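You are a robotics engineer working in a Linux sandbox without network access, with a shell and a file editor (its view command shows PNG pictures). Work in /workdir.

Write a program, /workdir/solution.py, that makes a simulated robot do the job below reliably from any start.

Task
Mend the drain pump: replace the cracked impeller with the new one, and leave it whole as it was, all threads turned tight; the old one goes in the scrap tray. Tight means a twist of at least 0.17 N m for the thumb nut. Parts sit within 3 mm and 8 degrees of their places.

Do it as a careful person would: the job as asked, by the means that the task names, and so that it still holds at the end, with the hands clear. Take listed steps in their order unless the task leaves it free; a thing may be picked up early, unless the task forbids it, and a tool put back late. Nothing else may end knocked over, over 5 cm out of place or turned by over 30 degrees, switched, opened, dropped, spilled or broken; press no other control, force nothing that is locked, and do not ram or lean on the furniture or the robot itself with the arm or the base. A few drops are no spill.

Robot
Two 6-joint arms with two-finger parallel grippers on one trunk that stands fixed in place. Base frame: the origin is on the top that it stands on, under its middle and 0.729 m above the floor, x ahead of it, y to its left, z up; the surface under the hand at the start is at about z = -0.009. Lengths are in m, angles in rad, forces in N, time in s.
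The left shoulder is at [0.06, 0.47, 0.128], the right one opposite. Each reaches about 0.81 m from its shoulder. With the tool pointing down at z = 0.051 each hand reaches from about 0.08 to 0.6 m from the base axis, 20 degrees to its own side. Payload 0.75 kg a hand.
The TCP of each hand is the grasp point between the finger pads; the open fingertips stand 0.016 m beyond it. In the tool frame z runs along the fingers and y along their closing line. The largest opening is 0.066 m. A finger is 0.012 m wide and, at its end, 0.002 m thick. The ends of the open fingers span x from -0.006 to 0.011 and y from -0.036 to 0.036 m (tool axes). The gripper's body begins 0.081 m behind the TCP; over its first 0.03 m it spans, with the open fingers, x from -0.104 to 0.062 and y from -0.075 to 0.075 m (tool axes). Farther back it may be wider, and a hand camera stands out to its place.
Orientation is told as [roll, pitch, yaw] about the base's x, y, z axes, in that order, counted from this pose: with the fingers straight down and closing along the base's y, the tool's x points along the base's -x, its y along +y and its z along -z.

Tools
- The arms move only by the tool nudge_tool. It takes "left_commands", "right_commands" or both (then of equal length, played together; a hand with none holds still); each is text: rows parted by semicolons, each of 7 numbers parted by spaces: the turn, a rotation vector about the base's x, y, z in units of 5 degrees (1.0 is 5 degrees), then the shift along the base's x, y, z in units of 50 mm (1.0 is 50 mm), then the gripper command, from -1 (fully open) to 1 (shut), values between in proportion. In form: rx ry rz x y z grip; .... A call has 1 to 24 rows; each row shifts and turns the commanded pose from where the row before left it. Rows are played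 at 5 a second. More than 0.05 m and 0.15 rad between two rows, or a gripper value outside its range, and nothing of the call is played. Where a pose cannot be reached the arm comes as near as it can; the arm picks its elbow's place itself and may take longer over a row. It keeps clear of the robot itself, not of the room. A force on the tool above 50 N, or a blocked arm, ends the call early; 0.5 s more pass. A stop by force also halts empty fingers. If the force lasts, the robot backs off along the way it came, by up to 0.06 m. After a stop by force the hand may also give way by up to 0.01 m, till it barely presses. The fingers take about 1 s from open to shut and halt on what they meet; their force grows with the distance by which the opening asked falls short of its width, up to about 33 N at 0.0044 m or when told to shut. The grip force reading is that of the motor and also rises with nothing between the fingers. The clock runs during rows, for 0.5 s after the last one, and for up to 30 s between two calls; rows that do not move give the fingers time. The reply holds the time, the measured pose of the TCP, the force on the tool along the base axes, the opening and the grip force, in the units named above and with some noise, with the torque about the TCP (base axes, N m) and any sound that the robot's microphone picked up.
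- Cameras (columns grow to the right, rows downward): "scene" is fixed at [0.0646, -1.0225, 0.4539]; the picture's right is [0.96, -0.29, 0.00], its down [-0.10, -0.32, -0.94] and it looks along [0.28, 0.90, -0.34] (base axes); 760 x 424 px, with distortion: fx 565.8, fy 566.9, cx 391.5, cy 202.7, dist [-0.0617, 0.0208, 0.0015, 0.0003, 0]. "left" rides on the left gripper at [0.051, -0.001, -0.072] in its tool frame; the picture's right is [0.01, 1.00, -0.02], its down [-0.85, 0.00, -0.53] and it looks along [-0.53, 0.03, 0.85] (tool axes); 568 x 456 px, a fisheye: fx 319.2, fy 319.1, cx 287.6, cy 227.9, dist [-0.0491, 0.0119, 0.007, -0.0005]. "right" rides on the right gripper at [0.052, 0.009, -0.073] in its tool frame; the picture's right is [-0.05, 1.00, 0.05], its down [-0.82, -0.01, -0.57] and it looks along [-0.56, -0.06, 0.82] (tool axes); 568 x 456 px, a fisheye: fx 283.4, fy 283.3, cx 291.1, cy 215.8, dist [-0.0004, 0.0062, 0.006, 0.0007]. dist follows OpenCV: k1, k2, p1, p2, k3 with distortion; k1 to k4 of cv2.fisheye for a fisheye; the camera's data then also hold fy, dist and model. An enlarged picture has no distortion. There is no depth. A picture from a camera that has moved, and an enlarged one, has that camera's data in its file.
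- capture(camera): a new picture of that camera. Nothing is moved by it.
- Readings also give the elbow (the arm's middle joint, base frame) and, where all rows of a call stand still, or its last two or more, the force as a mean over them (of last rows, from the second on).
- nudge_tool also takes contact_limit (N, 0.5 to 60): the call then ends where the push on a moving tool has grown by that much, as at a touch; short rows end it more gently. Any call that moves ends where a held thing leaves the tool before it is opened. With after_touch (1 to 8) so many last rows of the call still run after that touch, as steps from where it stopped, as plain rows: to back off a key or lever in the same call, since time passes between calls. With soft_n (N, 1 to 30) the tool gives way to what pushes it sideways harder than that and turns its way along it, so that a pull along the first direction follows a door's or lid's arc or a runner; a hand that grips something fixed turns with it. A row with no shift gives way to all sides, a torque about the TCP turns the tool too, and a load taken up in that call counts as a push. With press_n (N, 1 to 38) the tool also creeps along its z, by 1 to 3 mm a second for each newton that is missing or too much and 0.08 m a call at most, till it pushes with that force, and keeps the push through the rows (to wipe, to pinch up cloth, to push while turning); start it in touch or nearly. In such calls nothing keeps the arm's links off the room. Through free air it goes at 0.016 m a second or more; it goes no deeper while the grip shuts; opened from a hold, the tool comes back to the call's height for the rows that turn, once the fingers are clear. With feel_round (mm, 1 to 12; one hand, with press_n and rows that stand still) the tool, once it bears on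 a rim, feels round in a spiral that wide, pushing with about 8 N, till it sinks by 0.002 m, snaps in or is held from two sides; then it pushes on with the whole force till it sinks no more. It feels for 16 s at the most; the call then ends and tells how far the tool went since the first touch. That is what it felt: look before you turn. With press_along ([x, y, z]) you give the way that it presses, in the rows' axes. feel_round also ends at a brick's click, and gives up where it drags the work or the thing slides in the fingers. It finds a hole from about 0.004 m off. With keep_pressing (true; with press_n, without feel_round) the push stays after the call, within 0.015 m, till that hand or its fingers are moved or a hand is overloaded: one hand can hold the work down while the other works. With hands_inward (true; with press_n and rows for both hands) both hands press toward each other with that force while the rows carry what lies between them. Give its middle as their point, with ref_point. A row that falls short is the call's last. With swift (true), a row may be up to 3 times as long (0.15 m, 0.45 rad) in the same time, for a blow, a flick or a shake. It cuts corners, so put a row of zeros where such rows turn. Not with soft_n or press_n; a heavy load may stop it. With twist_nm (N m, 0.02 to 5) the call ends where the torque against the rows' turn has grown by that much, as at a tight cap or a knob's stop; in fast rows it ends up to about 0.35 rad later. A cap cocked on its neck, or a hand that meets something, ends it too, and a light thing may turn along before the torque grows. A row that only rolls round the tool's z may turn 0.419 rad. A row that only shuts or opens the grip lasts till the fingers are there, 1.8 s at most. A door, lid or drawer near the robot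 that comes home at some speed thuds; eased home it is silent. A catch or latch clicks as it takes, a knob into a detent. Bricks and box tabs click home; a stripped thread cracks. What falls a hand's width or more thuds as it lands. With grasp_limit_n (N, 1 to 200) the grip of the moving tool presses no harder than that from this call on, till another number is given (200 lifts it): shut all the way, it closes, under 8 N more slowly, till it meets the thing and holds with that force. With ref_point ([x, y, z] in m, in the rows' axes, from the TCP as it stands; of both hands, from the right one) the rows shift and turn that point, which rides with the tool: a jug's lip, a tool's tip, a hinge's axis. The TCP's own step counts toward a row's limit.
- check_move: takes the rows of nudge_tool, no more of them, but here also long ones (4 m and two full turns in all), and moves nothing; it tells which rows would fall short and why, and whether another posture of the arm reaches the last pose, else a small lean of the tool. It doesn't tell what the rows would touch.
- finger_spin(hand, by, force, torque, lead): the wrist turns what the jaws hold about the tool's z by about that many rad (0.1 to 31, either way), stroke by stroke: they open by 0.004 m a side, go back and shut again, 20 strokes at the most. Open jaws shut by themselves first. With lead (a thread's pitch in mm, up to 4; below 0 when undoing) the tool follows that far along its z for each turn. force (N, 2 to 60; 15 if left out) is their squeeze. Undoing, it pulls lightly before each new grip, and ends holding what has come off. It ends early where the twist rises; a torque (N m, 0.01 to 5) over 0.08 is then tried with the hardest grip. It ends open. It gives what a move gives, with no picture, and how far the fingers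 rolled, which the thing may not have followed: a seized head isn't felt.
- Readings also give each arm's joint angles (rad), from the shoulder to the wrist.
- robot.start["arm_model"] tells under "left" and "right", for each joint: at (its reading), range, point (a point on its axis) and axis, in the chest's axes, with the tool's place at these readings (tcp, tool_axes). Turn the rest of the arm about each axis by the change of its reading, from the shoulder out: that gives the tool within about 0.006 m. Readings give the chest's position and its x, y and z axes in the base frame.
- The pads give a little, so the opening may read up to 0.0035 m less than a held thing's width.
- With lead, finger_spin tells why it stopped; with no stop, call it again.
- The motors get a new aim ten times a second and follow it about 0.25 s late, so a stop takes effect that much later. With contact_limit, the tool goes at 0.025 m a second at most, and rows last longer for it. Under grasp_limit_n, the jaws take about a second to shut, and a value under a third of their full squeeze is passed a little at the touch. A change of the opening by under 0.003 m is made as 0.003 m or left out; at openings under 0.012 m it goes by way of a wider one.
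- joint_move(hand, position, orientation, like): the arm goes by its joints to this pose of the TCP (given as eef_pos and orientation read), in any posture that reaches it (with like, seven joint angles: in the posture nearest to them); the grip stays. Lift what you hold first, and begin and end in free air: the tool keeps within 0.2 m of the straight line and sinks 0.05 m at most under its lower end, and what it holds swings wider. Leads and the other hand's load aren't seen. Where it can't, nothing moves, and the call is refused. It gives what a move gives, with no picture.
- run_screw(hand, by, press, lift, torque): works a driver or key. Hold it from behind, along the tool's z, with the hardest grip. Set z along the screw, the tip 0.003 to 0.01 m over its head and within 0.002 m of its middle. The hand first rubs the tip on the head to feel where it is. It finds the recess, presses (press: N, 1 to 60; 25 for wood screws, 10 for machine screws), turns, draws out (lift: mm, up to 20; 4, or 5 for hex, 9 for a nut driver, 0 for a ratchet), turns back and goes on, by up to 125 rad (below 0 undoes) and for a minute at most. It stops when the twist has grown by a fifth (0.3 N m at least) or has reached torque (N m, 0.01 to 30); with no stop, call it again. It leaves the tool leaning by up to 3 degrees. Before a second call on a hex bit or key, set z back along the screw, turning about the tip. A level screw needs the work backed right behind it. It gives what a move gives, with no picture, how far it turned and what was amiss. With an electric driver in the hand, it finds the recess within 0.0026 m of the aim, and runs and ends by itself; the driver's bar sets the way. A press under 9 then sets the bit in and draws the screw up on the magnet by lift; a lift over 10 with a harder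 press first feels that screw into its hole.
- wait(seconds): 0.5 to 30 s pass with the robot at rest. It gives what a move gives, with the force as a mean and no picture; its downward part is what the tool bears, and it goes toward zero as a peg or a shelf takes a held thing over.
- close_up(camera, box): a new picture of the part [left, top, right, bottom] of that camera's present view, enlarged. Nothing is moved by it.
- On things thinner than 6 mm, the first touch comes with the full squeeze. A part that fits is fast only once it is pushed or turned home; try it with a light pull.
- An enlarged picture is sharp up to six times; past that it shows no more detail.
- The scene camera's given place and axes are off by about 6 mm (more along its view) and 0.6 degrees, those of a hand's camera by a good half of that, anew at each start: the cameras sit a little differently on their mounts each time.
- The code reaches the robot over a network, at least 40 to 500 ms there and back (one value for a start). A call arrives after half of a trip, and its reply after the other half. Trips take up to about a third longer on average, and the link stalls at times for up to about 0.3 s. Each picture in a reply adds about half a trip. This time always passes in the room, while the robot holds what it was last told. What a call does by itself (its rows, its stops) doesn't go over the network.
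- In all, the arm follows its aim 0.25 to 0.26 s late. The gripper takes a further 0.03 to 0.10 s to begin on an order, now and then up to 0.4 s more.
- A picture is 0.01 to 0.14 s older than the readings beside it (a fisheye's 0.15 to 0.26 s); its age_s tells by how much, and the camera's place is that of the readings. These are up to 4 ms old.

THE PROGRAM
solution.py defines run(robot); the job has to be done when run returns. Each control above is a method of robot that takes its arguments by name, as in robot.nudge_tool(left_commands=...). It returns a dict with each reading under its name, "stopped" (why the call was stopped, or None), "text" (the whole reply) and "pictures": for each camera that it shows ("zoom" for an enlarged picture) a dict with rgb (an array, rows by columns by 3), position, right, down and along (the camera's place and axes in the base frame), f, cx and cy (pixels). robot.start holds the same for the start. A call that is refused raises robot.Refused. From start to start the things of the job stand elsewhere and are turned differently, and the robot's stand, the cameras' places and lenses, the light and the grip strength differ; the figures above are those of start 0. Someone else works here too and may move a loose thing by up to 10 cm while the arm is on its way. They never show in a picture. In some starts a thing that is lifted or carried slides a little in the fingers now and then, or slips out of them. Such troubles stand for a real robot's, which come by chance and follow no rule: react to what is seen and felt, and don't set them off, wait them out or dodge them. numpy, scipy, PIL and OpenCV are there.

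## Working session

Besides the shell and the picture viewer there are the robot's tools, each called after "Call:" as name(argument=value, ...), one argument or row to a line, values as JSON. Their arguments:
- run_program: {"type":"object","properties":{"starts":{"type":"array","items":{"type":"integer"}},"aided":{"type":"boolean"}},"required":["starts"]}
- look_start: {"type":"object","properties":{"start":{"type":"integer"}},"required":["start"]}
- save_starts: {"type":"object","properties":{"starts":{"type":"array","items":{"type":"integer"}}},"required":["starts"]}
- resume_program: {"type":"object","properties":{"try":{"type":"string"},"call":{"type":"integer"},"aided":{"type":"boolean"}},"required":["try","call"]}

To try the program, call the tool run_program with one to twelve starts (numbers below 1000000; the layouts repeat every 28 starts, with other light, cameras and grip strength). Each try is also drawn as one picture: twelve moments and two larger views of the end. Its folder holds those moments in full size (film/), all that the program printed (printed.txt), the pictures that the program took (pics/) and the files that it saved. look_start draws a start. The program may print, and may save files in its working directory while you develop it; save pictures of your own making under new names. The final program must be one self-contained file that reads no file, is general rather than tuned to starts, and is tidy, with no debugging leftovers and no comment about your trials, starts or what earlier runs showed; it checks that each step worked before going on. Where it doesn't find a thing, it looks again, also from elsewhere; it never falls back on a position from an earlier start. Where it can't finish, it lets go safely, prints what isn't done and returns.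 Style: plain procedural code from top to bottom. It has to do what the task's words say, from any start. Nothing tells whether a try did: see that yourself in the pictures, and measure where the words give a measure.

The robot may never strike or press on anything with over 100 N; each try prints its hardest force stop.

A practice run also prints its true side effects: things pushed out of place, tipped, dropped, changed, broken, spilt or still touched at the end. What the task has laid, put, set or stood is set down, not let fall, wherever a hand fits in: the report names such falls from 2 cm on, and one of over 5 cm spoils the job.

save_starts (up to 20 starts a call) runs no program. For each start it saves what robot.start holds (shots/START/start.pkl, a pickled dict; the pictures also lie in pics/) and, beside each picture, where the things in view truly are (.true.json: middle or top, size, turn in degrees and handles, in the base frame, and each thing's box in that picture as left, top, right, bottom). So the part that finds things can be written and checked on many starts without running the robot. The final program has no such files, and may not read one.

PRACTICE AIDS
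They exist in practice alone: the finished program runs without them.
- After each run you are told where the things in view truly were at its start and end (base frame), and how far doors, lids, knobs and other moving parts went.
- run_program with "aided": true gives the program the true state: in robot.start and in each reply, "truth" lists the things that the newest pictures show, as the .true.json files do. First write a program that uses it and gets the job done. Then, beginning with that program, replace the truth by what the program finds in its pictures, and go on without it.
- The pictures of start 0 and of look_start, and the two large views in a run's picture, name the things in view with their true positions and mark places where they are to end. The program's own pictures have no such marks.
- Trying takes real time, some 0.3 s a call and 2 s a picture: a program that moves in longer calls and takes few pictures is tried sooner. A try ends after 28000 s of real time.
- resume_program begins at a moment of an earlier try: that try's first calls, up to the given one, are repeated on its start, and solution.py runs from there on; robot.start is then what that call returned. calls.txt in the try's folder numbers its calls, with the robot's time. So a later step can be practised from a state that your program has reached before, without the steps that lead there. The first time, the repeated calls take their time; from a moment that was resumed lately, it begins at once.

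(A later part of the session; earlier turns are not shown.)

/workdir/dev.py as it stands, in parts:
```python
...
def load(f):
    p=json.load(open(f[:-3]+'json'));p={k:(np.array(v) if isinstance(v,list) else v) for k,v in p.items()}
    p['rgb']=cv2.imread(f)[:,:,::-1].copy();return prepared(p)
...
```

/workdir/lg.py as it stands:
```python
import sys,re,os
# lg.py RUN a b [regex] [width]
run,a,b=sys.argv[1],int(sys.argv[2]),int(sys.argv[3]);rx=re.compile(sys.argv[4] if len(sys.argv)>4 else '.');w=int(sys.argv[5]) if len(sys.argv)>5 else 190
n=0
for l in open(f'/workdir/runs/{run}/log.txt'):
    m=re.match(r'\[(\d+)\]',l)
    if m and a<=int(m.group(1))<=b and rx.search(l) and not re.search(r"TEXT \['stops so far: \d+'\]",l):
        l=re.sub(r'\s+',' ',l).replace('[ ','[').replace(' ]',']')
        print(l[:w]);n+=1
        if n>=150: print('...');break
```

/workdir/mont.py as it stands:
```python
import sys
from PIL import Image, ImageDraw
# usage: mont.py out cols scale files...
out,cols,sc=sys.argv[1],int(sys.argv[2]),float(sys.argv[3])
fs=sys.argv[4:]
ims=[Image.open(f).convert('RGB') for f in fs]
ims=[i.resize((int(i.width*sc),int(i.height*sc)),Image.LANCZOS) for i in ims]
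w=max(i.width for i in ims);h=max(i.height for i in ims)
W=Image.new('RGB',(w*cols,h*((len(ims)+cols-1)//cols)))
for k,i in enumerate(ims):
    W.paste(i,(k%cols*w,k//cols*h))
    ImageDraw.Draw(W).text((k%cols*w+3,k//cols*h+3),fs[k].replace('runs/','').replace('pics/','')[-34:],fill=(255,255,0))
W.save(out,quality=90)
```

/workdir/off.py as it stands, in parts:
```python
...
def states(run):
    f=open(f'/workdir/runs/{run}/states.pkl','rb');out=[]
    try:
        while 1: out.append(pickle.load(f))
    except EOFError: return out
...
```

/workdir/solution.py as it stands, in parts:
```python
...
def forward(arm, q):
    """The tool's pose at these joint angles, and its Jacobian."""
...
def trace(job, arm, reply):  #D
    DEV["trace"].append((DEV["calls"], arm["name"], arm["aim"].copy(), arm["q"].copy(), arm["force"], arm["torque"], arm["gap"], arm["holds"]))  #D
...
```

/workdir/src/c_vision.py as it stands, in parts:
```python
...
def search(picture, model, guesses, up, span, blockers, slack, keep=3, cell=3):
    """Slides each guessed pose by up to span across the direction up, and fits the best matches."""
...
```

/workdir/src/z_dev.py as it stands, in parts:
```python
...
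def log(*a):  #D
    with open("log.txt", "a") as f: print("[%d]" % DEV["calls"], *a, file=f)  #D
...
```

Call:
run_program(
  starts=[57,59,61,62,63,64,66,68,69,71,72,74],
)

```text
start 57: the program ran to its end; ended at 1249 s after 818 calls; force stops 0; side effects: none; picture: runs/035_start57/film.png
truly, at the start (base frame, m): new impeller middle [0.174, -0.085, 0.015], turned 141.0 degrees; pump housing middle [0.227, 0.033, 0.085], turned -81.0 degrees; inlet cover middle [0.242, 0.035, 0.118], turned -81.0 degrees; thumb nut middle [0.235, 0.083, 0.118], turned -81.0 degrees; thumb nut middle [0.25, -0.012, 0.118], turned -81.0 degrees; scrap top [0.363, -0.199, 0.009], turned 103.0 degrees; pump motor middle [0.247, 0.036, 0.063], turned -81.0 degrees; scrap tray middle [0.363, -0.199, 0.016], turned 103.0 degrees; pump repair board middle [0.246, 0.02, -0.001], turned -77.0 degrees; leaflet middle [0.567, -0.276, 0.126], turned -77.0 degrees; empty jar middle [0.384, -0.417, 0.052], turned -77.0 degrees; iron heat dial middle [0.733, 0.136, 0.229], turned to 0.0 degrees (shut 0.0, open 270.0); iron middle [0.729, 0.15, 0.226], turned -77.0 degrees
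truly, at the end (base frame, m): new impeller middle [0.241, 0.039, 0.08], turned 158.0 degrees; pump housing middle [0.225, 0.037, 0.085], turned -82.0 degrees; inlet cover middle [0.24, 0.04, 0.118], turned -82.0 degrees; thumb nut middle [0.234, 0.087, 0.118], turned 7.0 degrees; thumb nut middle [0.248, -0.008, 0.118], turned 99.0 degrees; cracked impeller middle [0.356, -0.197, 0.019], turned -75.0 degrees; scrap top [0.362, -0.198, 0.009], turned 103.0 degrees; empty jar middle [0.384, -0.417, 0.052], turned -77.0 degrees; scrap tray middle [0.362, -0.198, 0.016], turned 103.0 degrees; pump motor middle [0.246, 0.04, 0.063], turned -82.0 degrees; pump repair board middle [0.246, 0.02, -0.001], turned -77.0 degrees; leaflet middle [0.567, -0.276, 0.126], turned -77.0 degrees
truly, parts that move: iron heat dial turns from 0 (shut) to 270 (open) degrees: 0 at the start, 0 to 0 on the way, 0 at the end
The new impeller is in, the pump is closed with both nuts tight, and the old impeller lies in the tray.

start 59: the program ran to its end; ended at 1352 s after 848 calls; force stops 0; side effects: none; picture: runs/035_start59/film.png
truly, at the start (base frame, m): new impeller middle [0.194, -0.264, 0.014], turned -67.0 degrees; pump housing middle [0.248, -0.057, 0.09], turned -84.0 degrees; inlet cover middle [0.264, -0.056, 0.125], turned -84.0 degrees; thumb nut middle [0.259, -0.004, 0.125], turned -84.0 degrees; thumb nut middle [0.269, -0.107, 0.125], turned -84.0 degrees; scrap top [0.344, -0.309, 0.007], turned 91.0 degrees; laundry detergent middle [0.427, 0.466, 0.135], turned -24.0 degrees; scrap tray middle [0.344, -0.309, 0.014], turned 91.0 degrees; leaflet middle [0.527, -0.415, 0.125], turned -91.0 degrees; pump motor middle [0.269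, -0.055, 0.066], turned -84.0 degrees; pump repair board middle [0.265, -0.072, -0.002], turned -89.0 degrees; gloss black can middle [-0.061, -0.316, 0.087], turned -44.0 degrees
truly, at the end (base frame, m): pump housing middle [0.242, -0.058, 0.09], turned -86.0 degrees; inlet cover middle [0.259, -0.057, 0.125], turned -86.0 degrees; thumb nut middle [0.256, -0.006, 0.125], turned -74.0 degrees; thumb nut middle [0.263, -0.109, 0.125], turned 40.0 degrees; cracked impeller middle [0.335, -0.302, 0.018], turned -88.0 degrees; scrap tray middle [0.343, -0.308, 0.014], turned 90.0 degrees; laundry detergent middle [0.427, 0.466, 0.135], turned -24.0 degrees; gloss black can middle [-0.061, -0.316, 0.087], turned -44.0 degrees; pump motor middle [0.264, -0.057, 0.066], turned -86.0 degrees; pump repair board middle [0.264, -0.071, -0.002], turned -89.0 degrees; leaflet middle [0.527, -0.415, 0.125], turned -91.0 degrees
truly, parts that move: iron heat dial turns from 0 (shut) to 270 (open) degrees: 0 at the start, 0 to 0 on the way, 0 at the end
The new impeller is in, the pump is closed with both nuts tight, and the old impeller lies in the tray.

start 61: the program ran to its end; ended at 1028 s after 782 calls; force stops 0; side effects: none; picture: runs/035_start61/film.png
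truly, at the start (base frame, m): new impeller middle [0.137, -0.084, 0.02], turned 23.0 degrees; pump housing middle [0.236, -0.01, 0.092], turned -71.0 degrees; inlet cover middle [0.251, -0.005, 0.125], turned -71.0 degrees; thumb nut middle [0.235, 0.042, 0.125], turned -71.0 degrees; thumb nut middle [0.268, -0.052, 0.125], turned -71.0 degrees; scrap top [0.356, -0.232, 0.013], turned 88.0 degrees; pump motor middle [0.256, -0.004, 0.069], turned -71.0 degrees; leaflet middle [0.536, -0.354, 0.131], turned -84.0 degrees; scrap tray middle [0.356, -0.232, 0.02], turned 88.0 degrees; pump repair board middle [0.256, -0.02, 0.004], turned -84.0 degrees; cream pillowcase middle [0.787, -0.354, 0.161], its own corners [[0.652, -0.183, 0.158], [0.653, -0.19, 0.16], [0.651, -0.189, 0.162], [0.659, -0.184, 0.162]], 28% lying open; ironing board middle [0.782, -0.259, -0.283], turned -84.0 degrees; foam seal can middle [0.51, -0.679, 0.093], turned -38.0 degrees
truly, at the end (base frame, m): new impeller middle [0.249, -0.001, 0.086], turned 49.0 degrees; pump housing middle [0.233, -0.007, 0.092], turned -69.0 degrees; inlet cover middle [0.248, -0.001, 0.125], turned -70.0 degrees; thumb nut middle [0.232, 0.045, 0.125], turned -151.0 degrees; thumb nut middle [0.266, -0.048, 0.125], turned -94.0 degrees; cracked impeller middle [0.346, -0.231, 0.024], turned -92.0 degrees; scrap top [0.355, -0.232, 0.013], turned 88.0 degrees; scrap tray middle [0.355, -0.232, 0.02], turned 88.0 degrees; leaflet middle [0.536, -0.354, 0.131], turned -84.0 degrees; pump motor middle [0.253, 0.001, 0.069], turned -70.0 degrees; pump repair board middle [0.255, -0.02, 0.004], turned -84.0 degrees
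The new impeller is in, the pump is closed with both nuts tight, and the old impeller lies in the tray.

start 62: the program ran to its end; ended at 1300 s after 780 calls; force stops 0; side effects: none; picture: runs/035_start62/film.png
truly, at the start (base frame, m): new impeller middle [0.208, -0.163, 0.013], turned 79.0 degrees; pump housing middle [0.255, 0.006, 0.087], turned -83.0 degrees; inlet cover middle [0.272, 0.008, 0.121], turned -83.0 degrees; thumb nut middle [0.265, 0.058, 0.121], turned -83.0 degrees; thumb nut middle [0.278, -0.042, 0.121], turned -83.0 degrees; scrap top [0.411, -0.22, 0.006], turned 110.0 degrees; pump motor middle [0.276, 0.008, 0.064], turned -83.0 degrees; pump repair board middle [0.28, -0.007, -0.004], turned -76.0 degrees; scrap tray middle [0.411, -0.22, 0.013], turned 110.0 degrees; leaflet middle [0.608, -0.295, 0.123], turned -76.0 degrees
truly, at the end (base frame, m): new impeller middle [0.276, 0.007, 0.081], turned 101.0 degrees; pump housing middle [0.259, 0.006, 0.087], turned -84.0 degrees; inlet cover middle [0.275, 0.008, 0.121], turned -83.0 degrees; thumb nut middle [0.27, 0.058, 0.121], turned 68.0 degrees; thumb nut middle [0.282, -0.043, 0.121], turned -146.0 degrees; cracked impeller middle [0.409, -0.219, 0.017], turned -69.0 degrees; scrap top [0.411, -0.22, 0.006], turned 110.0 degrees; scrap tray middle [0.411, -0.22, 0.013], turned 110.0 degrees; canning jar middle [0.367, 0.516, 0.046], turned -108.0 degrees; pump motor middle [0.281, 0.008, 0.064], turned -84.0 degrees; pump repair board middle [0.28, -0.007, -0.004], turned -76.0 degrees
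truly, parts that move: iron heat dial turns from 0 (shut) to 270 (open) degrees: 0 at the start, 0 to 0 on the way, 0 at the end
The new impeller is in, the pump is closed with both nuts tight, and the old impeller lies in the tray.

start 63: the program ran to its end; ended at 1365 s after 856 calls; force stops 0; side effects: none; picture: runs/035_start63/film.png
truly, at the start (base frame, m): new impeller middle [0.151, -0.211, 0.02], turned -173.0 degrees; pump housing middle [0.201, -0.048, 0.095], turned -102.0 degrees; inlet cover middle [0.218, -0.051, 0.129], turned -102.0 degrees; thumb nut middle [0.228, -0.001, 0.129], turned -102.0 degrees; thumb nut middle [0.207, -0.101, 0.129], turned -102.0 degrees; scrap top [0.264, -0.269, 0.013], turned -87.0 degrees; laundry detergent middle [0.418, 0.483, 0.141], turned -168.0 degrees; scrap tray middle [0.264, -0.269, 0.02], turned -87.0 degrees; leaflet middle [0.469, -0.407, 0.131], turned -91.0 degrees; pump motor middle [0.222, -0.052, 0.071], turned -102.0 degrees
truly, at the end (base frame, m): pump housing middle [0.198, -0.049, 0.095], turned -101.0 degrees; inlet cover middle [0.214, -0.053, 0.129], turned -101.0 degrees; thumb nut middle [0.224, -0.003, 0.129], turned 61.0 degrees; thumb nut middle [0.205, -0.103, 0.129], turned 144.0 degrees; cracked impeller middle [0.253, -0.264, 0.024], turned -86.0 degrees; scrap top [0.263, -0.269, 0.013], turned -87.0 degrees; scrap tray middle [0.263, -0.269, 0.02], turned -87.0 degrees; laundry detergent middle [0.418, 0.483, 0.141], turned -168.0 degrees; pump motor middle [0.219, -0.054, 0.071], turned -101.0 degrees; leaflet middle [0.469, -0.407, 0.131], turned -91.0 degrees; pump repair board middle [0.22, -0.041, 0.004], turned -91.0 degrees
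The new impeller is in, the pump is closed with both nuts tight, and the old impeller lies in the tray.

start 64: the program ran to its end; ended at 1243 s after 815 calls; force stops 0; side effects: none; picture: runs/035_start64/film.png
truly, at the start (base frame, m): new impeller middle [0.17, -0.252, 0.018], turned -171.0 degrees; pump housing middle [0.227, -0.027, 0.089], turned -87.0 degrees; inlet cover middle [0.243, -0.026, 0.122], turned -87.0 degrees; thumb nut middle [0.241, 0.023, 0.122], turned -87.0 degrees; thumb nut middle [0.246, -0.075, 0.122], turned -87.0 degrees; scrap top [0.289, -0.284, 0.011], turned 92.0 degrees; washing soda box middle [0.416, 0.464, 0.091], turned 22.0 degrees; scrap tray middle [0.289, -0.284, 0.018], turned 92.0 degrees; pump motor middle [0.248, -0.026, 0.067], turned -87.0 degrees; leaflet middle [0.471, -0.43, 0.128], turned -94.0 degrees; pump repair board middle [0.235, -0.043, 0.001], turned -92.0 degrees
truly, at the end (base frame, m): pump housing middle [0.231, -0.019, 0.089], turned -90.0 degrees; inlet cover middle [0.247, -0.019, 0.122], turned -89.0 degrees; thumb nut middle [0.246, 0.03, 0.122], turned -172.0 degrees; thumb nut middle [0.248, -0.068, 0.122], turned -98.0 degrees; cracked impeller middle [0.285, -0.283, 0.022], turned -86.0 degrees; scrap top [0.289, -0.284, 0.011], turned 92.0 degrees; scrap tray middle [0.289, -0.284, 0.018], turned 92.0 degrees; washing soda box middle [0.416, 0.464, 0.091], turned 22.0 degrees; leaflet middle [0.471, -0.43, 0.128], turned -94.0 degrees; pump motor middle [0.252, -0.019, 0.067], turned -89.0 degrees; pump repair board middle [0.234, -0.043, 0.001], turned -92.0 degrees
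truly, parts that move: mending kit box left front ear turns from 90 (shut) to 0 (open) degrees: -0 at the start, -0 to -0 on the way, -0 at the end; mending kit box left side turns from 90 (shut) to 0 (open) degrees: 0 at the start, 0 to 0 on the way, 0 at the end
The new impeller is in, the pump is closed with both nuts tight, and the old impeller lies in the tray.

start 66: the program ran to its end; ended at 1414 s after 898 calls; force stops 0; side effects: none; picture: runs/035_start66/film.png
truly, at the start (base frame, m): new impeller middle [0.294, -0.151, 0.019], turned 62.0 degrees; pump housing middle [0.274, -0.005, 0.093], turned -83.0 degrees; inlet cover middle [0.29, -0.003, 0.126], turned -83.0 degrees; thumb nut middle [0.284, 0.047, 0.126], turned -83.0 degrees; thumb nut middle [0.296, -0.053, 0.126], turned -83.0 degrees; scrap top [0.422, -0.232, 0.012], turned 108.0 degrees; pump motor middle [0.295, -0.002, 0.069], turned -83.0 degrees; pump repair board middle [0.295, -0.014, 0.003], turned -75.0 degrees; scrap tray middle [0.422, -0.232, 0.019], turned 108.0 degrees; canning jar middle [0.355, -0.468, 0.052], turned -152.0 degrees; leaflet middle [0.63, -0.271, 0.129], turned -75.0 degrees; iron heat dial middle [0.777, 0.119, 0.236], turned to 0.0 degrees (shut 0.0, open 270.0); iron middle [0.774, 0.133, 0.232], turned -75.0 degrees
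truly, at the end (base frame, m): new impeller middle [0.299, 0.002, 0.087], turned 158.0 degrees; pump housing middle [0.284, 0.0, 0.093], turned -83.0 degrees; inlet cover middle [0.299, 0.001, 0.126], turned -83.0 degrees; thumb nut middle [0.293, 0.052, 0.126], turned -92.0 degrees; thumb nut middle [0.306, -0.048, 0.126], turned 31.0 degrees; cracked impeller middle [0.416, -0.23, 0.023], turned -71.0 degrees; scrap top [0.421, -0.231, 0.012], turned 108.0 degrees; canning jar middle [0.355, -0.468, 0.052], turned -152.0 degrees; scrap tray middle [0.421, -0.231, 0.019], turned 108.0 degrees; pump motor middle [0.304, 0.003, 0.069], turned -83.0 degrees; pump repair board middle [0.295, -0.013, 0.003], turned -75.0 degrees
truly, parts that move: iron heat dial turns from 0 (shut) to 270 (open) degrees: 0 at the start, 0 to 0 on the way, 0 at the end
The new impeller is in, the pump is closed with both nuts tight, and the old impeller lies in the tray.

start 68: the program ran to its end; ended at 1123 s after 844 calls; force stops 0; side effects: none; picture: runs/035_start68/film.png
truly, at the start (base frame, m): new impeller middle [0.196, -0.183, 0.02], turned -128.0 degrees; pump housing middle [0.215, -0.007, 0.095], turned -88.0 degrees; inlet cover middle [0.232, -0.007, 0.129], turned -88.0 degrees; thumb nut middle [0.23, 0.044, 0.129], turned -88.0 degrees; thumb nut middle [0.233, -0.057, 0.129], turned -88.0 degrees; scrap top [0.333, -0.254, 0.013], turned 91.0 degrees; pump motor middle [0.237, -0.006, 0.071], turned -88.0 degrees; pump repair board middle [0.234, -0.018, 0.003], turned -85.0 degrees; scrap tray middle [0.333, -0.254, 0.02], turned 91.0 degrees; leaflet middle [0.509, -0.357, 0.13], turned -85.0 degrees
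truly, at the end (base frame, m): new impeller middle [0.234, -0.007, 0.089], turned -95.0 degrees; pump housing middle [0.218, -0.005, 0.095], turned -92.0 degrees; inlet cover middle [0.233, -0.005, 0.129], turned -91.0 degrees; thumb nut middle [0.235, 0.045, 0.129], turned -86.0 degrees; thumb nut middle [0.233, -0.057, 0.129], turned -10.0 degrees; cracked impeller middle [0.322, -0.253, 0.024], turned -89.0 degrees; scrap top [0.333, -0.254, 0.013], turned 91.0 degrees; scrap tray middle [0.333, -0.254, 0.02], turned 91.0 degrees; leaflet middle [0.509, -0.357, 0.13], turned -85.0 degrees; washing soda box middle [0.398, 0.539, 0.093], turned -4.0 degrees; pump motor middle [0.239, -0.006, 0.071], turned -91.0 degrees; pump repair board middle [0.234, -0.018, 0.003], turned -85.0 degrees
truly, parts that move: iron heat dial turns from 0 (shut) to 270 (open) degrees: 0 at the start, 0 to 0 on the way, 0 at the end
Interrupted at the housing: stopped in row 16 (left hand): the held thing left the tool; the commanded pose is now the measured one
The new impeller is in, the pump is closed with both nuts tight, and the old impeller lies in the tray.

start 69: the program ran to its end; ended at 1168 s after 874 calls; force stops 0; side effects: none; picture: runs/035_start69/film.png
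truly, at the start (base frame, m): new impeller middle [0.176, -0.116, 0.015], turned 41.0 degrees; pump housing middle [0.239, 0.012, 0.085], turned -80.0 degrees; inlet cover middle [0.255, 0.015, 0.117], turned -80.0 degrees; thumb nut middle [0.246, 0.062, 0.117], turned -80.0 degrees; thumb nut middle [0.263, -0.033, 0.117], turned -80.0 degrees; scrap top [0.358, -0.206, 0.009], turned 112.0 degrees; scrap tray middle [0.358, -0.206, 0.016], turned 112.0 degrees; pump motor middle [0.259, 0.016, 0.063], turned -80.0 degrees; pump repair board middle [0.249, 0.005, -0.001], turned -77.0 degrees; leaflet middle [0.57, -0.291, 0.126], turned -77.0 degrees; iron heat dial middle [0.736, 0.12, 0.237], turned to 0.0 degrees (shut 0.0, open 270.0); iron middle [0.732, 0.135, 0.234], turned -77.0 degrees; foam seal can middle [0.331, 0.539, 0.088], turned 46.0 degrees
truly, at the end (base frame, m): new impeller middle [0.249, 0.008, 0.08], turned 92.0 degrees; pump housing middle [0.233, 0.008, 0.085], turned -86.0 degrees; inlet cover middle [0.248, 0.009, 0.117], turned -86.0 degrees; thumb nut middle [0.245, 0.056, 0.117], turned 165.0 degrees; thumb nut middle [0.253, -0.039, 0.117], turned -57.0 degrees; cracked impeller middle [0.347, -0.206, 0.019], turned -66.0 degrees; scrap top [0.358, -0.206, 0.009], turned 112.0 degrees; scrap tray middle [0.358, -0.206, 0.016], turned 112.0 degrees; foam seal can middle [0.331, 0.539, 0.088], turned 46.0 degrees; pump motor middle [0.254, 0.009, 0.063], turned -86.0 degrees; empty jar middle [-0.107, 0.326, 0.051], turned -3.0 degrees; pump repair board middle [0.249, 0.004, -0.001], turned -77.0 degrees; leaflet middle [0.57, -0.291, 0.126], turned -77.0 degrees
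truly, parts that move: iron heat dial turns from 0 (shut) to 270 (open) degrees: 0 at the start, 0 to 0 on the way, 0 at the end
Interrupted at the housing: stopped in row 2 (left hand): the held thing left the tool; the commanded pose is now the measured one
The new impeller is in, the pump is closed with both nuts tight, and the old impeller lies in the tray.

start 71: the program ran to its end; ended at 470 s after 360 calls; force stops 1, the hardest at 54 N; side effects: none; picture: runs/035_start71/film.png
truly, at the start (base frame, m): new impeller middle [0.125, -0.074, 0.013], turned 125.0 degrees; pump housing middle [0.203, 0.023, 0.087], turned -70.0 degrees; inlet cover middle [0.218, 0.029, 0.121], turned -70.0 degrees; thumb nut middle [0.201, 0.076, 0.121], turned -70.0 degrees; thumb nut middle [0.235, -0.019, 0.121], turned -70.0 degrees; scrap top [0.342, -0.198, 0.007], turned 97.0 degrees; scrap tray middle [0.342, -0.198, 0.014], turned 97.0 degrees; pump motor middle [0.223, 0.03, 0.064], turned -70.0 degrees; pump repair board middle [0.219, 0.013, -0.003], turned -78.0 degrees; leaflet middle [0.542, -0.289, 0.124], turned -79.0 degrees; iron heat dial middle [0.708, 0.121, 0.23], turned to 0.0 degrees (shut 0.0, open 270.0); iron middle [0.704, 0.135, 0.226], turned -78.0 degrees; gloss black can middle [0.336, 0.528, 0.086], turned 124.0 degrees
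truly, at the end (base frame, m): new impeller middle [0.125, -0.074, 0.013], turned 125.0 degrees; pump housing middle [0.203, 0.023, 0.087], turned -71.0 degrees; inlet cover middle [0.218, 0.028, 0.121], turned -71.0 degrees; thumb nut middle [0.263, 0.191, 0.01], turned -173.0 degrees; thumb nut middle [0.237, -0.094, 0.014], turned -19.0 degrees; scrap top [0.342, -0.198, 0.007], turned 97.0 degrees; scrap tray middle [0.342, -0.198, 0.014], turned 97.0 degrees; gloss black can middle [0.336, 0.528, 0.086], turned 124.0 degrees; pump motor middle [0.223, 0.03, 0.064], turned -71.0 degrees; pump repair board middle [0.22, 0.013, -0.003], turned -78.0 degrees; leaflet middle [0.564, -0.288, 0.124], turned -76.0 degrees; empty jar middle [-0.172, 0.34, 0.049], turned 50.0 degrees
truly, parts that move: iron heat dial turns from 0 (shut) to 270 (open) degrees: 0 at the start, 0 to 0 on the way, 0 at the end
Interrupted at the right nut: stopped in row 15 (right hand): the held thing left the tool; the commanded pose is now the measured one
Interrupted at the right nut: stopped in row 15 (right hand): the force on the tool passed its limit at 54 N (the readings are from after the stop); the commanded pose is now the measured one
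Stopped: the right nut cannot be found lying upright. Not done: lay aside the right nut, lay aside the cover, lay aside the housing, scrap the old impeller, refit the new impeller, refit the housing, refit the cover, refit the left nut, refit the right nut

start 72: the program ran to its end; ended at 1115 s after 805 calls; force stops 0; side effects: none; picture: runs/035_start72/film.png
truly, at the start (base frame, m): new impeller middle [0.123, -0.061, 0.014], turned -24.0 degrees; pump housing middle [0.206, 0.008, 0.088], turned -81.0 degrees; inlet cover middle [0.222, 0.011, 0.123], turned -81.0 degrees; thumb nut middle [0.214, 0.061, 0.123], turned -81.0 degrees; thumb nut middle [0.23, -0.04, 0.123], turned -81.0 degrees; scrap top [0.324, -0.199, 0.007], turned 101.0 degrees; pump motor middle [0.227, 0.011, 0.065], turned -81.0 degrees; scrap tray middle [0.324, -0.199, 0.014], turned 101.0 degrees; pump repair board middle [0.208, 0.014, -0.003], turned -78.0 degrees; leaflet middle [0.524, -0.287, 0.124], turned -78.0 degrees; iron heat dial middle [0.696, 0.123, 0.228], turned to 0.0 degrees (shut 0.0, open 270.0); iron middle [0.693, 0.138, 0.225], turned -78.0 degrees
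truly, at the end (base frame, m): new impeller middle [0.223, 0.011, 0.083], turned -27.0 degrees; pump housing middle [0.207, 0.01, 0.088], turned -82.0 degrees; inlet cover middle [0.223, 0.013, 0.123], turned -83.0 degrees; thumb nut middle [0.216, 0.062, 0.123], turned -75.0 degrees; thumb nut middle [0.23, -0.039, 0.123], turned -72.0 degrees; cracked impeller middle [0.317, -0.197, 0.018], turned -78.0 degrees; scrap top [0.324, -0.199, 0.007], turned 101.0 degrees; scrap tray middle [0.324, -0.199, 0.014], turned 101.0 degrees; leaflet middle [0.524, -0.287, 0.124], turned -78.0 degrees; pump motor middle [0.228, 0.012, 0.065], turned -82.0 degrees; pump repair board middle [0.208, 0.014, -0.003], turned -78.0 degrees
truly, parts that move: iron heat dial turns from 0 (shut) to 270 (open) degrees: 0 at the start, 0 to 0 on the way, 0 at the end
The new impeller is in, the pump is closed with both nuts tight, and the old impeller lies in the tray.

start 74: the program ran to its end; ended at 1117 s after 756 calls; force stops 0; side effects: none; picture: runs/035_start74/film.png
truly, at the start (base frame, m): new impeller middle [0.203, -0.251, 0.015], turned -41.0 degrees; pump housing middle [0.222, -0.036, 0.088], turned -85.0 degrees; inlet cover middle [0.238, -0.035, 0.122], turned -85.0 degrees; thumb nut middle [0.233, 0.015, 0.122], turned -85.0 degrees; thumb nut middle [0.242, -0.085, 0.122], turned -85.0 degrees; scrap top [0.328, -0.277, 0.008], turned 94.0 degrees; scrap tray middle [0.328, -0.277, 0.015], turned 94.0 degrees; leaflet middle [0.513, -0.387, 0.125], turned -84.0 degrees; pump motor middle [0.243, -0.034, 0.065], turned -85.0 degrees; pump repair board middle [0.226, -0.031, -0.002], turned -84.0 degrees
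truly, at the end (base frame, m): pump housing middle [0.229, -0.034, 0.088], turned -87.0 degrees; inlet cover middle [0.245, -0.033, 0.122], turned -87.0 degrees; thumb nut middle [0.242, 0.017, 0.122], turned -22.0 degrees; thumb nut middle [0.248, -0.084, 0.122], turned 159.0 degrees; cracked impeller middle [0.319, -0.276, 0.019], turned -86.0 degrees; scrap top [0.328, -0.277, 0.008], turned 94.0 degrees; scrap tray middle [0.328, -0.277, 0.015], turned 94.0 degrees; pump motor middle [0.25, -0.033, 0.065], turned -87.0 degrees; leaflet middle [0.513, -0.387, 0.125], turned -84.0 degrees; pump repair board middle [0.226, -0.031, -0.002], turned -84.0 degrees
The new impeller is in, the pump is closed with both nuts tight, and the old impeller lies in the tray.
```

```bash
cd /workdir; cp solution.py bak/sol_035.py; cp -r src bak/src_035; python3 sm.py 035; python3 lg.py 035_start71 205 400 'TROUBLE|hold|locate|glide' 100 | head -40
```

```text
== 035_start57 moves ['8:5/-0'] chi 6.9 min scores pump 0.65 seated 0.76 locate 0.03 pull 8.0
    TIGHT 0.12 0.25 0.29 0.3 0.38] rub 0.049 4    TIGHT [0. 0.13 0.29 0.31 0.34] rub 0.040 3
== 035_start59 moves ['1:7/-3'] chi 7.4 min scores pump 0.66 seated 0.78 locate 0.74 pull 11.0
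    TIGHT 0.19 0.25 0.24 0.28 0.36] rub 0.057 5    TIGHT 0.18 0.24 0.28 0.33 0.34] rub 0.061 7
== 035_start61 moves ['8:7/0'] chi 10.3 min scores pump 0.68 seated 0.78 locate 0.71 pull 35.0
    TIGHT 0.14 0.21 0.22 0.26 0.39] rub 0.067 5    TIGHT 0.2 0.22 0.28 0.4 ] rub 0.062 6
== 035_start62 moves ['9:5/-2'] chi 7.2 min scores pump 0.65 seated 0.80 locate 0.70 pull 14.0
    TIGHT 0.24 0.3 0.26 0.28 0.37] rub 0.049 7    TIGHT 0.08 0.19 0.19 0.31 0.32] rub 0.067 4
== 035_start63 moves [] chi 17.0 min scores pump 0.62 seated 0.77 locate 0.70 pull 14.0
    TIGHT 0.19 0.29 0.29 0.31 0.32] rub 0.054 6    TIGHT 0.15 0.24 0.26 0.3 0.34] rub 0.069 7
== 035_start64 moves ['0:7/2', '1:5/-1', '8:7/2'] chi 5.3 min scores pump 0.64 seated 0.80 locate 0.72 pull 17.0
    TIGHT 0.2 0.22 0.26 0.28 0.37] rub 0.065 5    TIGHT 0.17 0.21 0.28 0.31 0.35] rub 0.048 6
== 035_start66 moves ['8:9/6', '9:5/-4'] chi 14.4 min scores pump 0.62 seated 0.66 locate 0.70 pull 11.0
    TIGHT 0.21 0.22 0.29 0.29 0.39] rub 0.055 6    TIGHT 0.21 0.22 0.24 0.33 0.34] rub 0.060 6
== 035_start68 moves [] chi 8.2 min scores pump 0.57 seated 0.08 locate 0.70 pull 32.0
    TIGHT 0.18 0.23 0.26 0.3 0.33] rub 0.048 5    TIGHT 0.17 0.23 0.29 0.28 0.37] rub 0.049 6
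    [307] TEXT nudge_tool ['heard: thud', 'stopped in row 16 (left hand): the held thing left the tool; the commanded pose is now the 
    [307] TROUBLE housing stopped in row 16 (left hand): the held thing left the tool; the commanded pose is now the measured one 
== 035_start69 moves ['0:5/-0', '9:9/-6'] chi 37.8 min scores pump 0.52 seated 0.79 locate 0.70 pull 8.0
    TIGHT 0.14 0.23 0.29 0.33 0.32] rub 0.051 5    TIGHT 0.23 0.25 0.27 0.35 0.39] rub 0.062 7
    [319] TROUBLE housing stopped in row 2 (left hand): the held thing left the tool; the commanded pose is now the measured one 
== 035_start71 moves ['1:11/-2'] chi 19.2 min scores pump 0.13 seated 0.09 locate 0.00 pull 0

    [230] TEXT nudge_tool ['heard: thud', 'stopped in row 15 (right hand): the held thing left the tool; the commanded pose is now the
    [230] TROUBLE right nut stopped in row 15 (right hand): the held thing left the tool; the commanded pose is now the measured one 
    [294] TROUBLE right nut stopped in row 15 (right hand): the force on the tool passed its limit at 54 N (the readings are from afte
== 035_start72 moves [] chi 9.2 min scores pump 0.66 seated 0.74 locate 0.72 pull 29.0
    TIGHT 0.2 0.27 0.32 0.3 0.37] rub 0.057 6    TIGHT 0.16 0.26 0.3 0.23 0.41] rub 0.072 6
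== 035_start74 moves ['8:5/2', '9:6/-4'] chi 5.6 min scores pump 0.69 seated 0.79 locate 0.07 pull 23.0
    TIGHT 0.24 0.23 0.26 0.34 0.38] rub 0.059 5    TIGHT 0.2 0.21 0.27 0.34 0.33] rub 0.046 6
[229] hold right nut [-0.1 -0.6 -0.2 12.8 16.2 -16.6] 
[230] TROUBLE right nut stopped in row 15 (right hand): the held thing left the tool; the commanded 
[236] glide right miss [-0.1 -0.2 1.] lead [0.1 1. -1. -0.6 1. 0.5] [-1. 13. -11. 3. 3. 2.] trim [1.
[237] glide right miss [0.9 -0. -1.6] lead [1. -1. 1. -0.5 1. 1.] [5. -11. 5. 1. 3. 2.] trim [1. 2. 
[243] glide right miss [-1.3 0.3 1.] lead [-1. 1. -1. 0.9 1. -1.] [-7. 12. -10. 2. 2. 1.] trim [1. 2
[245] locate right nut 0.27 [0.2459 -0.0977 0.0137] yaw 14.9 tilt 17.9 
[246] locate right nut 0.33 [0.2525 0.0986 0.0016] yaw 15.8 tilt 28.5 
[247] locate right nut 0.21 [0.3554 -0.1267 0.0104] yaw 14.7 tilt 9.0 
[248] locate right nut 0.13 [0.3679 0.0843 0.002] yaw 11.8 tilt 22.9 
[249] glide right miss [-3.3 -5. -2.5] lead [-1. 1. -1. 1. -1. 1.] [-4. 1. 13. 0. -13. 5.] trim [-0.
[251] locate right nut 0.19 [0.2498 -0.0964 0.0025] yaw -90.5 tilt 22.3 
[252] locate right nut 0.25 [0.4114 -0.1143 0.0157] yaw 13.2 tilt 29.2 
[253] locate right nut 0.47 [0.2964 -0.0249 -0.0048] yaw 11.4 tilt 27.9 
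[254] glide right miss [0.5 -0.1 -1.1] lead [1. -1. 1. 0.2 -1. 0.5] [4. -7. 1. 2. 5. 0.] trim [0. -1
[256] locate right nut 0.31 [0.1469 -0.0829 0.0056] yaw 16.7 tilt 20.7 
[257] locate right nut 0.32 [0.146 -0.0726 0.0113] yaw 13.1 tilt 19.8 
[258] locate right nut 0.30 [0.2416 -0.0976 0.0009] yaw 11.7 tilt 30.5 
[259] locate right nut 0.37 [0.207 -0.0465 -0.0052] yaw 14.0 tilt 20.8 
[260] glide right miss [-0.5 1.3 -0.5] lead [-1. -1. 1. 1. -1. -1.] [-7. -11. 9. 0. 0. -4.] trim [0.
[262] locate right nut 0.33 [0.2455 -0.0969 0.0115] yaw 14.7 tilt 21.8 
[263] locate right nut 0.35 [0.4699 -0.1505 0.0049] yaw 14.4 tilt 13.5 
[264] locate right nut 0.32 [0.4704 -0.1503 0.0035] yaw 15.1 tilt 13.0 
[265] locate right nut 0.29 [0.2869 -0.1568 0.0047] yaw 14.7 tilt 13.0 
[266] glide right miss [0.4 -0.8 0.3] lead [1. -1. 1. 0.2 -1. 1.] [5. -7. 7. 2. -1. 5.] trim [-0. 0.
[268] locate right nut 0.38 [0.2435 -0.1045 0.0107] yaw 14.4 tilt 3.3 
[269] locate right nut 0.36 [0.1455 -0.0892 0.0106] yaw 14.0 tilt 16.5 
[270] locate right nut 0.30 [0.1407 -0.088 0.0035] yaw 11.2 tilt 22.0 
[271] locate right nut 0.30 [0.2875 -0.157 -0.0007] yaw 15.6 tilt 20.9 
[272] glide right miss [1.1 -0.2 -0.1] lead [1. 1. -1. 1. 1. 1.] [7. 15. -17. -0. 11. 4.] trim [-0. 
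[274] locate right nut 0.27 [0.0177 -0.0136 0.0121] yaw 13.7 tilt 18.0 
[275] locate right nut 0.33 [0.1341 -0.0755 -0.0007] yaw 14.4 tilt 1.0 
[276] locate right nut 0.25 [0.0732 0.0144 -0.0066] yaw 14.6 tilt 6.8 
[277] locate right nut 0.35 [0.1321 -0.0754 0.0014] yaw 14.1 tilt 7.8 
[278] glide right miss [0.8 0.6 0.8] lead [1. -1. 1. -0.4 -0. 1.] [7. -11. 13. -2. -1. 5.] trim [0. 
[280] locate right nut 0.38 [0.1395 -0.09 0.004] yaw 13.0 tilt 15.5 
[281] locate right nut 0.20 [0.0455 -0.0402 0.0116] yaw 11.4 tilt 27.7 
[282] glide right miss [0.9 0.6 -1.7] lead [-1. 1. -1. -1. -1. 1.] [-3. 1. -5. -2. -4. 7.] trim [1. 
[284] locate right nut 0.34 [0.4393 -0.2022 0.0087] yaw 14.1 tilt 8.8 
[285] locate right nut 0.56 [0.4808 -0.3712 -0.] yaw 14.2 tilt 6.2 
[286] glide right miss [3.7 1.5 11.2] lead [-1. 1. 1. 1. -1. -1.] [-6. 30. 16. 1. -1. -3.] trim [1. 
```

```bash
cd /workdir && r=runs/035_start71; python3 mont.py v/a.jpg 3 0.75 $r/pics/244_zoom.png $r/pics/245_zoom.png $r/d0285* $r/pics/268_zoom.png runs/035_start68/$(ls runs/035_start68 | grep -E 'd03[1-3].*housing' | head -3 | tail -1) runs/035_start69/$(ls runs/035_start69 | grep -E 'd03[2-3].*housing' | head -1); python3 lg.py 035_start71 200 232 'hold|creep|shut|seated' 120; python3 - <<'EOF'
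import pickle,numpy as np
exec(open('/workdir/solution.py').read())
for run,c in (('035_start71',230),('035_start68',307),('035_start69',319),('033_start2',342),('028_start19',283),('028_start19',431)):
  job=pickle.load(open(f'/workdir/runs/{run}/states.pkl','rb'))[2]
  for k,n,aim,q,F,M,gap,h in pickle.load(open(f'/workdir/runs/{run}/trace.pkl','rb')):
    if c-1<=k<=c: T=forward(job['arms'][n],q)[0];print(run,k,h,T[:3,3],gap)
EOF
```

```text
[201] seated right nut 0.91 [0.38 0.04 3.48] yaw -171.6 tilt 0.0 
[202] * shut right tip [0.2 -53.9 122.5] lean [0.1 -0.1] F [0. 2.3 0.4] M [-0.05 0.07 0.08] gap 0.0214 lead [-1. -7. 3. 
[207] seated right nut 0.92 [0.17 -0.26 4.22] yaw 144.2 tilt 0.1 
[209] * shut right tip [0.2 -53.5 124.1] lean [0. 0.2] F [0.3 -0.6 1.8] M [-0.06 0. -0.02] gap 0.0214 lead [-0. 11. 1. 5
[213] creep [0.1 -0.1 11.1 -0. -0. 0.] behind 3.0 F [1.6 6.8 -1.7] 
[214] creep [0.1 -0.1 11.1 -0. -0. 0.] behind 6.0 F [1.5 3.7 -4.2] 
[215] creep [0.4 0.5 11. 3.1 -2.6 0.3] behind 8.9 F [-0.4 1.2 -10.6] 
[218] seated right nut 0.93 [-0.27 -0.54 5.31] yaw 98.9 tilt 0.1 
[220] * shut right tip [-1.4 -55.9 125.] lean [-0.9 -0.2] F [-1.9 -3.4 0.1] M [0.03 -0.15 -0.02] gap 0.0216 lead [1. -6.
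[224] creep [-0.1 0.3 8.8 -0.9 2. -0.] behind 1.9 F [0.8 0.8 -3.1] 
[225] creep [0.3 1.1 7.4 2.5 -1.8 -1.4] behind 3.4 F [-0.6 -0.4 -2.6] 
[226] creep [0.1 1.3 5.7 2.5 -1.8 -1.1] behind 4.7 F [0. 0. -3.] 
[227] creep [-0.4 -0. 0.8 0.1 0.2 -1.3] behind 2.8 F [0.4 -2.3 -2.5] 
[228] creep [-0.4 -0.4 -0.9 0.1 0.2 -0.9] behind 2.0 F [-1.1 -0.8 -3.2] 
[229] hold right nut [-0.1 -0.6 -0.2 12.8 16.2 -16.6] 
035_start71 230 right nut [ 0.2844 -0.0149  0.1767] 0.0
035_start68 307 housing [0.1905 0.2054 0.0972] 0.0
035_start69 318 housing [0.2445 0.0032 0.1452] 0.0392
035_start69 319 housing [0.2456 0.0022 0.1567] 0.0
033_start2 341 housing [ 0.243  -0.0124  0.1156] 0.039
033_start2 342 housing [ 0.2412 -0.0133  0.1216] 0.0
028_start19 282 housing [ 0.2527 -0.0564  0.1262] 0.042
028_start19 283 housing [ 0.2529 -0.0577  0.134 ] 0.0125
028_start19 431 housing [0.1984 0.1282 0.1907] 0.0Traceback (most recent call last):
  File "/workdir/mont.py", line 6, in <module>
    ims=[Image.open(f).convert('RGB') for f in fs]
         ~~~~~~~~~~^^^
    fp = builtins.open(filename, "rb")
FileNotFoundError: [Errno 2] No such file or directory: 'runs/035_start71/pics/244_zoom.png'
```

View /workdir/v/a.jpg

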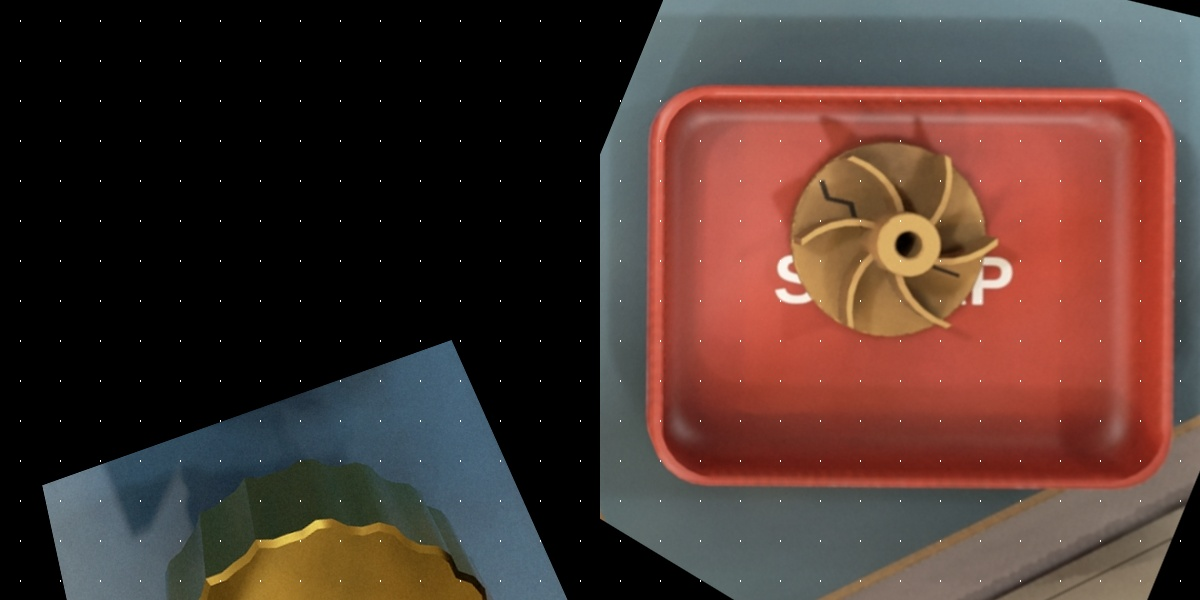

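```bash
cd /workdir && r=runs/035_start71; ls $r/pics | grep png | tail -22 | tr '\n' ' '; python3 mont.py v/a.jpg 3 0.75 $(ls $r/d0244* | head -1) $r/d0245* $r/d0285* $r/d0268* runs/035_start68/$(ls runs/035_start68 | grep -E 'd03[1-3].*housing' | tail -2 | head -1) runs/035_start69/$(ls runs/035_start69 | grep -E 'd03[2-3].*housing' | head -1)
```

```text
370_zoom.png 372_zoom.png 373_zoom.png 374_zoom.png 375_zoom.png 376_zoom.png 379_zoom.png 380_zoom.png 381_zoom.png 383_zoom.png 384_zoom.png 386_zoom.png 387_zoom.png 388_zoom.png 389_zoom.png 391_zoom.png 392_zoom.png 394_zoom.png 395_zoom.png 396_zoom.png 397_zoom.png 398_zoom.png 
```

View /workdir/v/a.jpg

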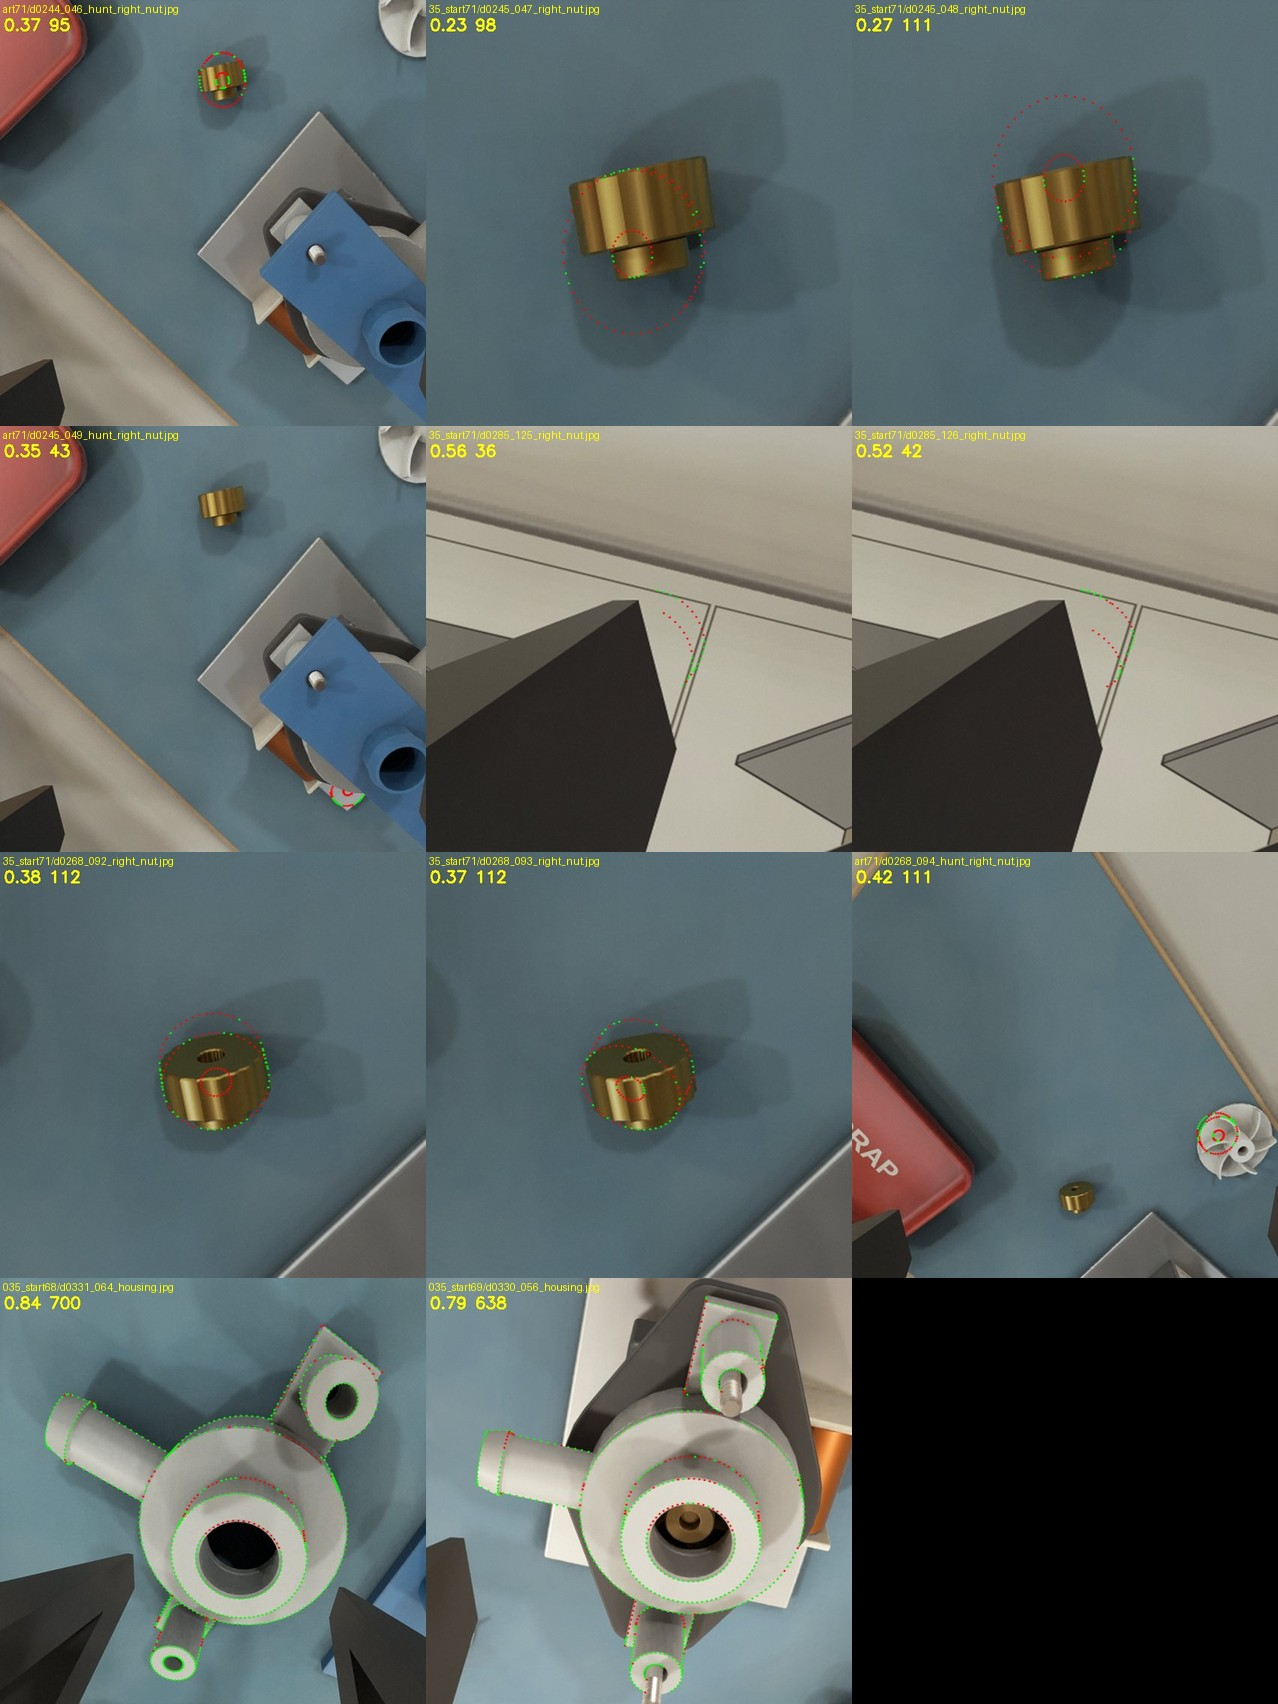

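```bash
cd /workdir && python3 - <<'EOF'
import pickle,numpy as np,glob,re
for run,c in (('035_start68',307),('035_start69',319),('033_start2',342),('028_start19',283),('028_start19',431)):
  print(run,[(round(gap*1000,1),round(F[2])) for k,n,aim,q,F,M,gap,h in pickle.load(open(f'/workdir/runs/{run}/trace.pkl','rb')) if c-12<=k<=c and h])
H={}
for f in sorted(glob.glob('runs/03[35]*/log.txt')):
  last=None
  for l in open(f):
    m=re.search(r'\[(\d+)\] +hold (\D+) \[(.*)\]',l)
    if 'shut' in l: last=None
    if m:
      v=np.array(m.group(3).split(),float)
      if last==m.group(2):
        H.setdefault(last,[]).append(v)
        if abs(v[:3]).max()>1.2 or abs(v[3:]).max()>45: print(f[5:16],m.group(1),last,v)
      last=m.group(2)
for k,v in H.items(): print(k,len(v),np.median(v,0).round(2),np.median(np.abs(v),0).round(2))
EOF
```

```text
035_start68 [(42.2, -4), (42.2, -4), (42.2, -4), (42.2, -3), (42.2, -3), (42.2, -2), (42.2, -3), (42.2, -2), (42.2, -3), (42.2, -3), (42.2, -3), (0.0, 0)]
035_start69 [(39.4, 1), (39.4, 0), (39.4, -3), (39.2, -3), (39.2, -3), (39.2, -4), (39.2, -4), (39.2, -6), (39.2, -13), (39.2, -12), (39.2, -13), (0.0, 0)]
033_start2 [(39.0, 0), (39.0, -3), (39.0, -3), (0.0, 1)]
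028_start19 [(42.0, -3), (42.0, -3), (42.0, -3), (12.5, -1)]
028_start19 [(42.9, -4), (0.0, 0)]
033_start0/ 351 new impeller [  0.    0.   -0.    0.3  -1.  162.9]
033_start24 354 old impeller [ -0.2  -0.    0.1 -24.6 -17.1 -67.9]
033_start4/ 313 cover [  1.9   0.2   5.5 -15.4   1.6  -7.4]
033_start4/ 408 old impeller [-2.000e-01  0.000e+00  1.000e-01 -4.670e+01 -1.200e+01 -1.003e+02]
033_start4/ 774 left nut [ -0.5  -0.1   2.   12.8 -33.2  90.8]
035_start57 211 right nut [-0.   0.   3.4 -1.7 -2.1 -9.7]
035_start59 147 left nut [ 0.5 -0.   1.4  0.2 44.6 -2.6]
035_start59 417 new impeller [ 0.000e+00 -0.000e+00  1.000e-01  2.300e+00  3.000e-01 -1.002e+02]
035_start63 699 right nut [-0.000e+00 -0.000e+00 -0.000e+00 -2.000e-01 -1.800e+00  3.502e+02]
035_start64 673 right nut [ 0.000e+00  0.000e+00 -1.000e-01 -1.000e-01  2.800e+00 -3.492e+02]
035_start68 398 old impeller [ -0.7   0.3   0.9 -50.1 -62.2 -46.3]
035_start69 283 cover [ -0.2  -0.    2.2   0.   -0.8 -39.5]
left nut 40 [ 0.    0.    0.    1.05 -0.45  0.1 ] [0.  0.  0.  1.4 0.6 0.8]
right nut 37 [ 0.   0.   0.   0.  -0.2 -0.4] [0.  0.  0.  1.1 0.5 0.7]
cover 39 [ 0.   0.   0.  -0.7  0.3 -0.2] [0.1 0.  0.2 1.2 0.9 0.8]
housing 38 [ 0.    0.    0.    0.25 -0.35  0.  ] [0.   0.   0.   0.7  0.85 0.3 ]
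old impeller 22 [ 0.    0.    0.   -0.15 -1.2  -2.35] [0.   0.   0.1  0.65 2.   2.55]
new impeller 25 [0.  0.  0.  0.1 0.2 1.5] [0.  0.  0.  0.7 0.7 2. ]
```

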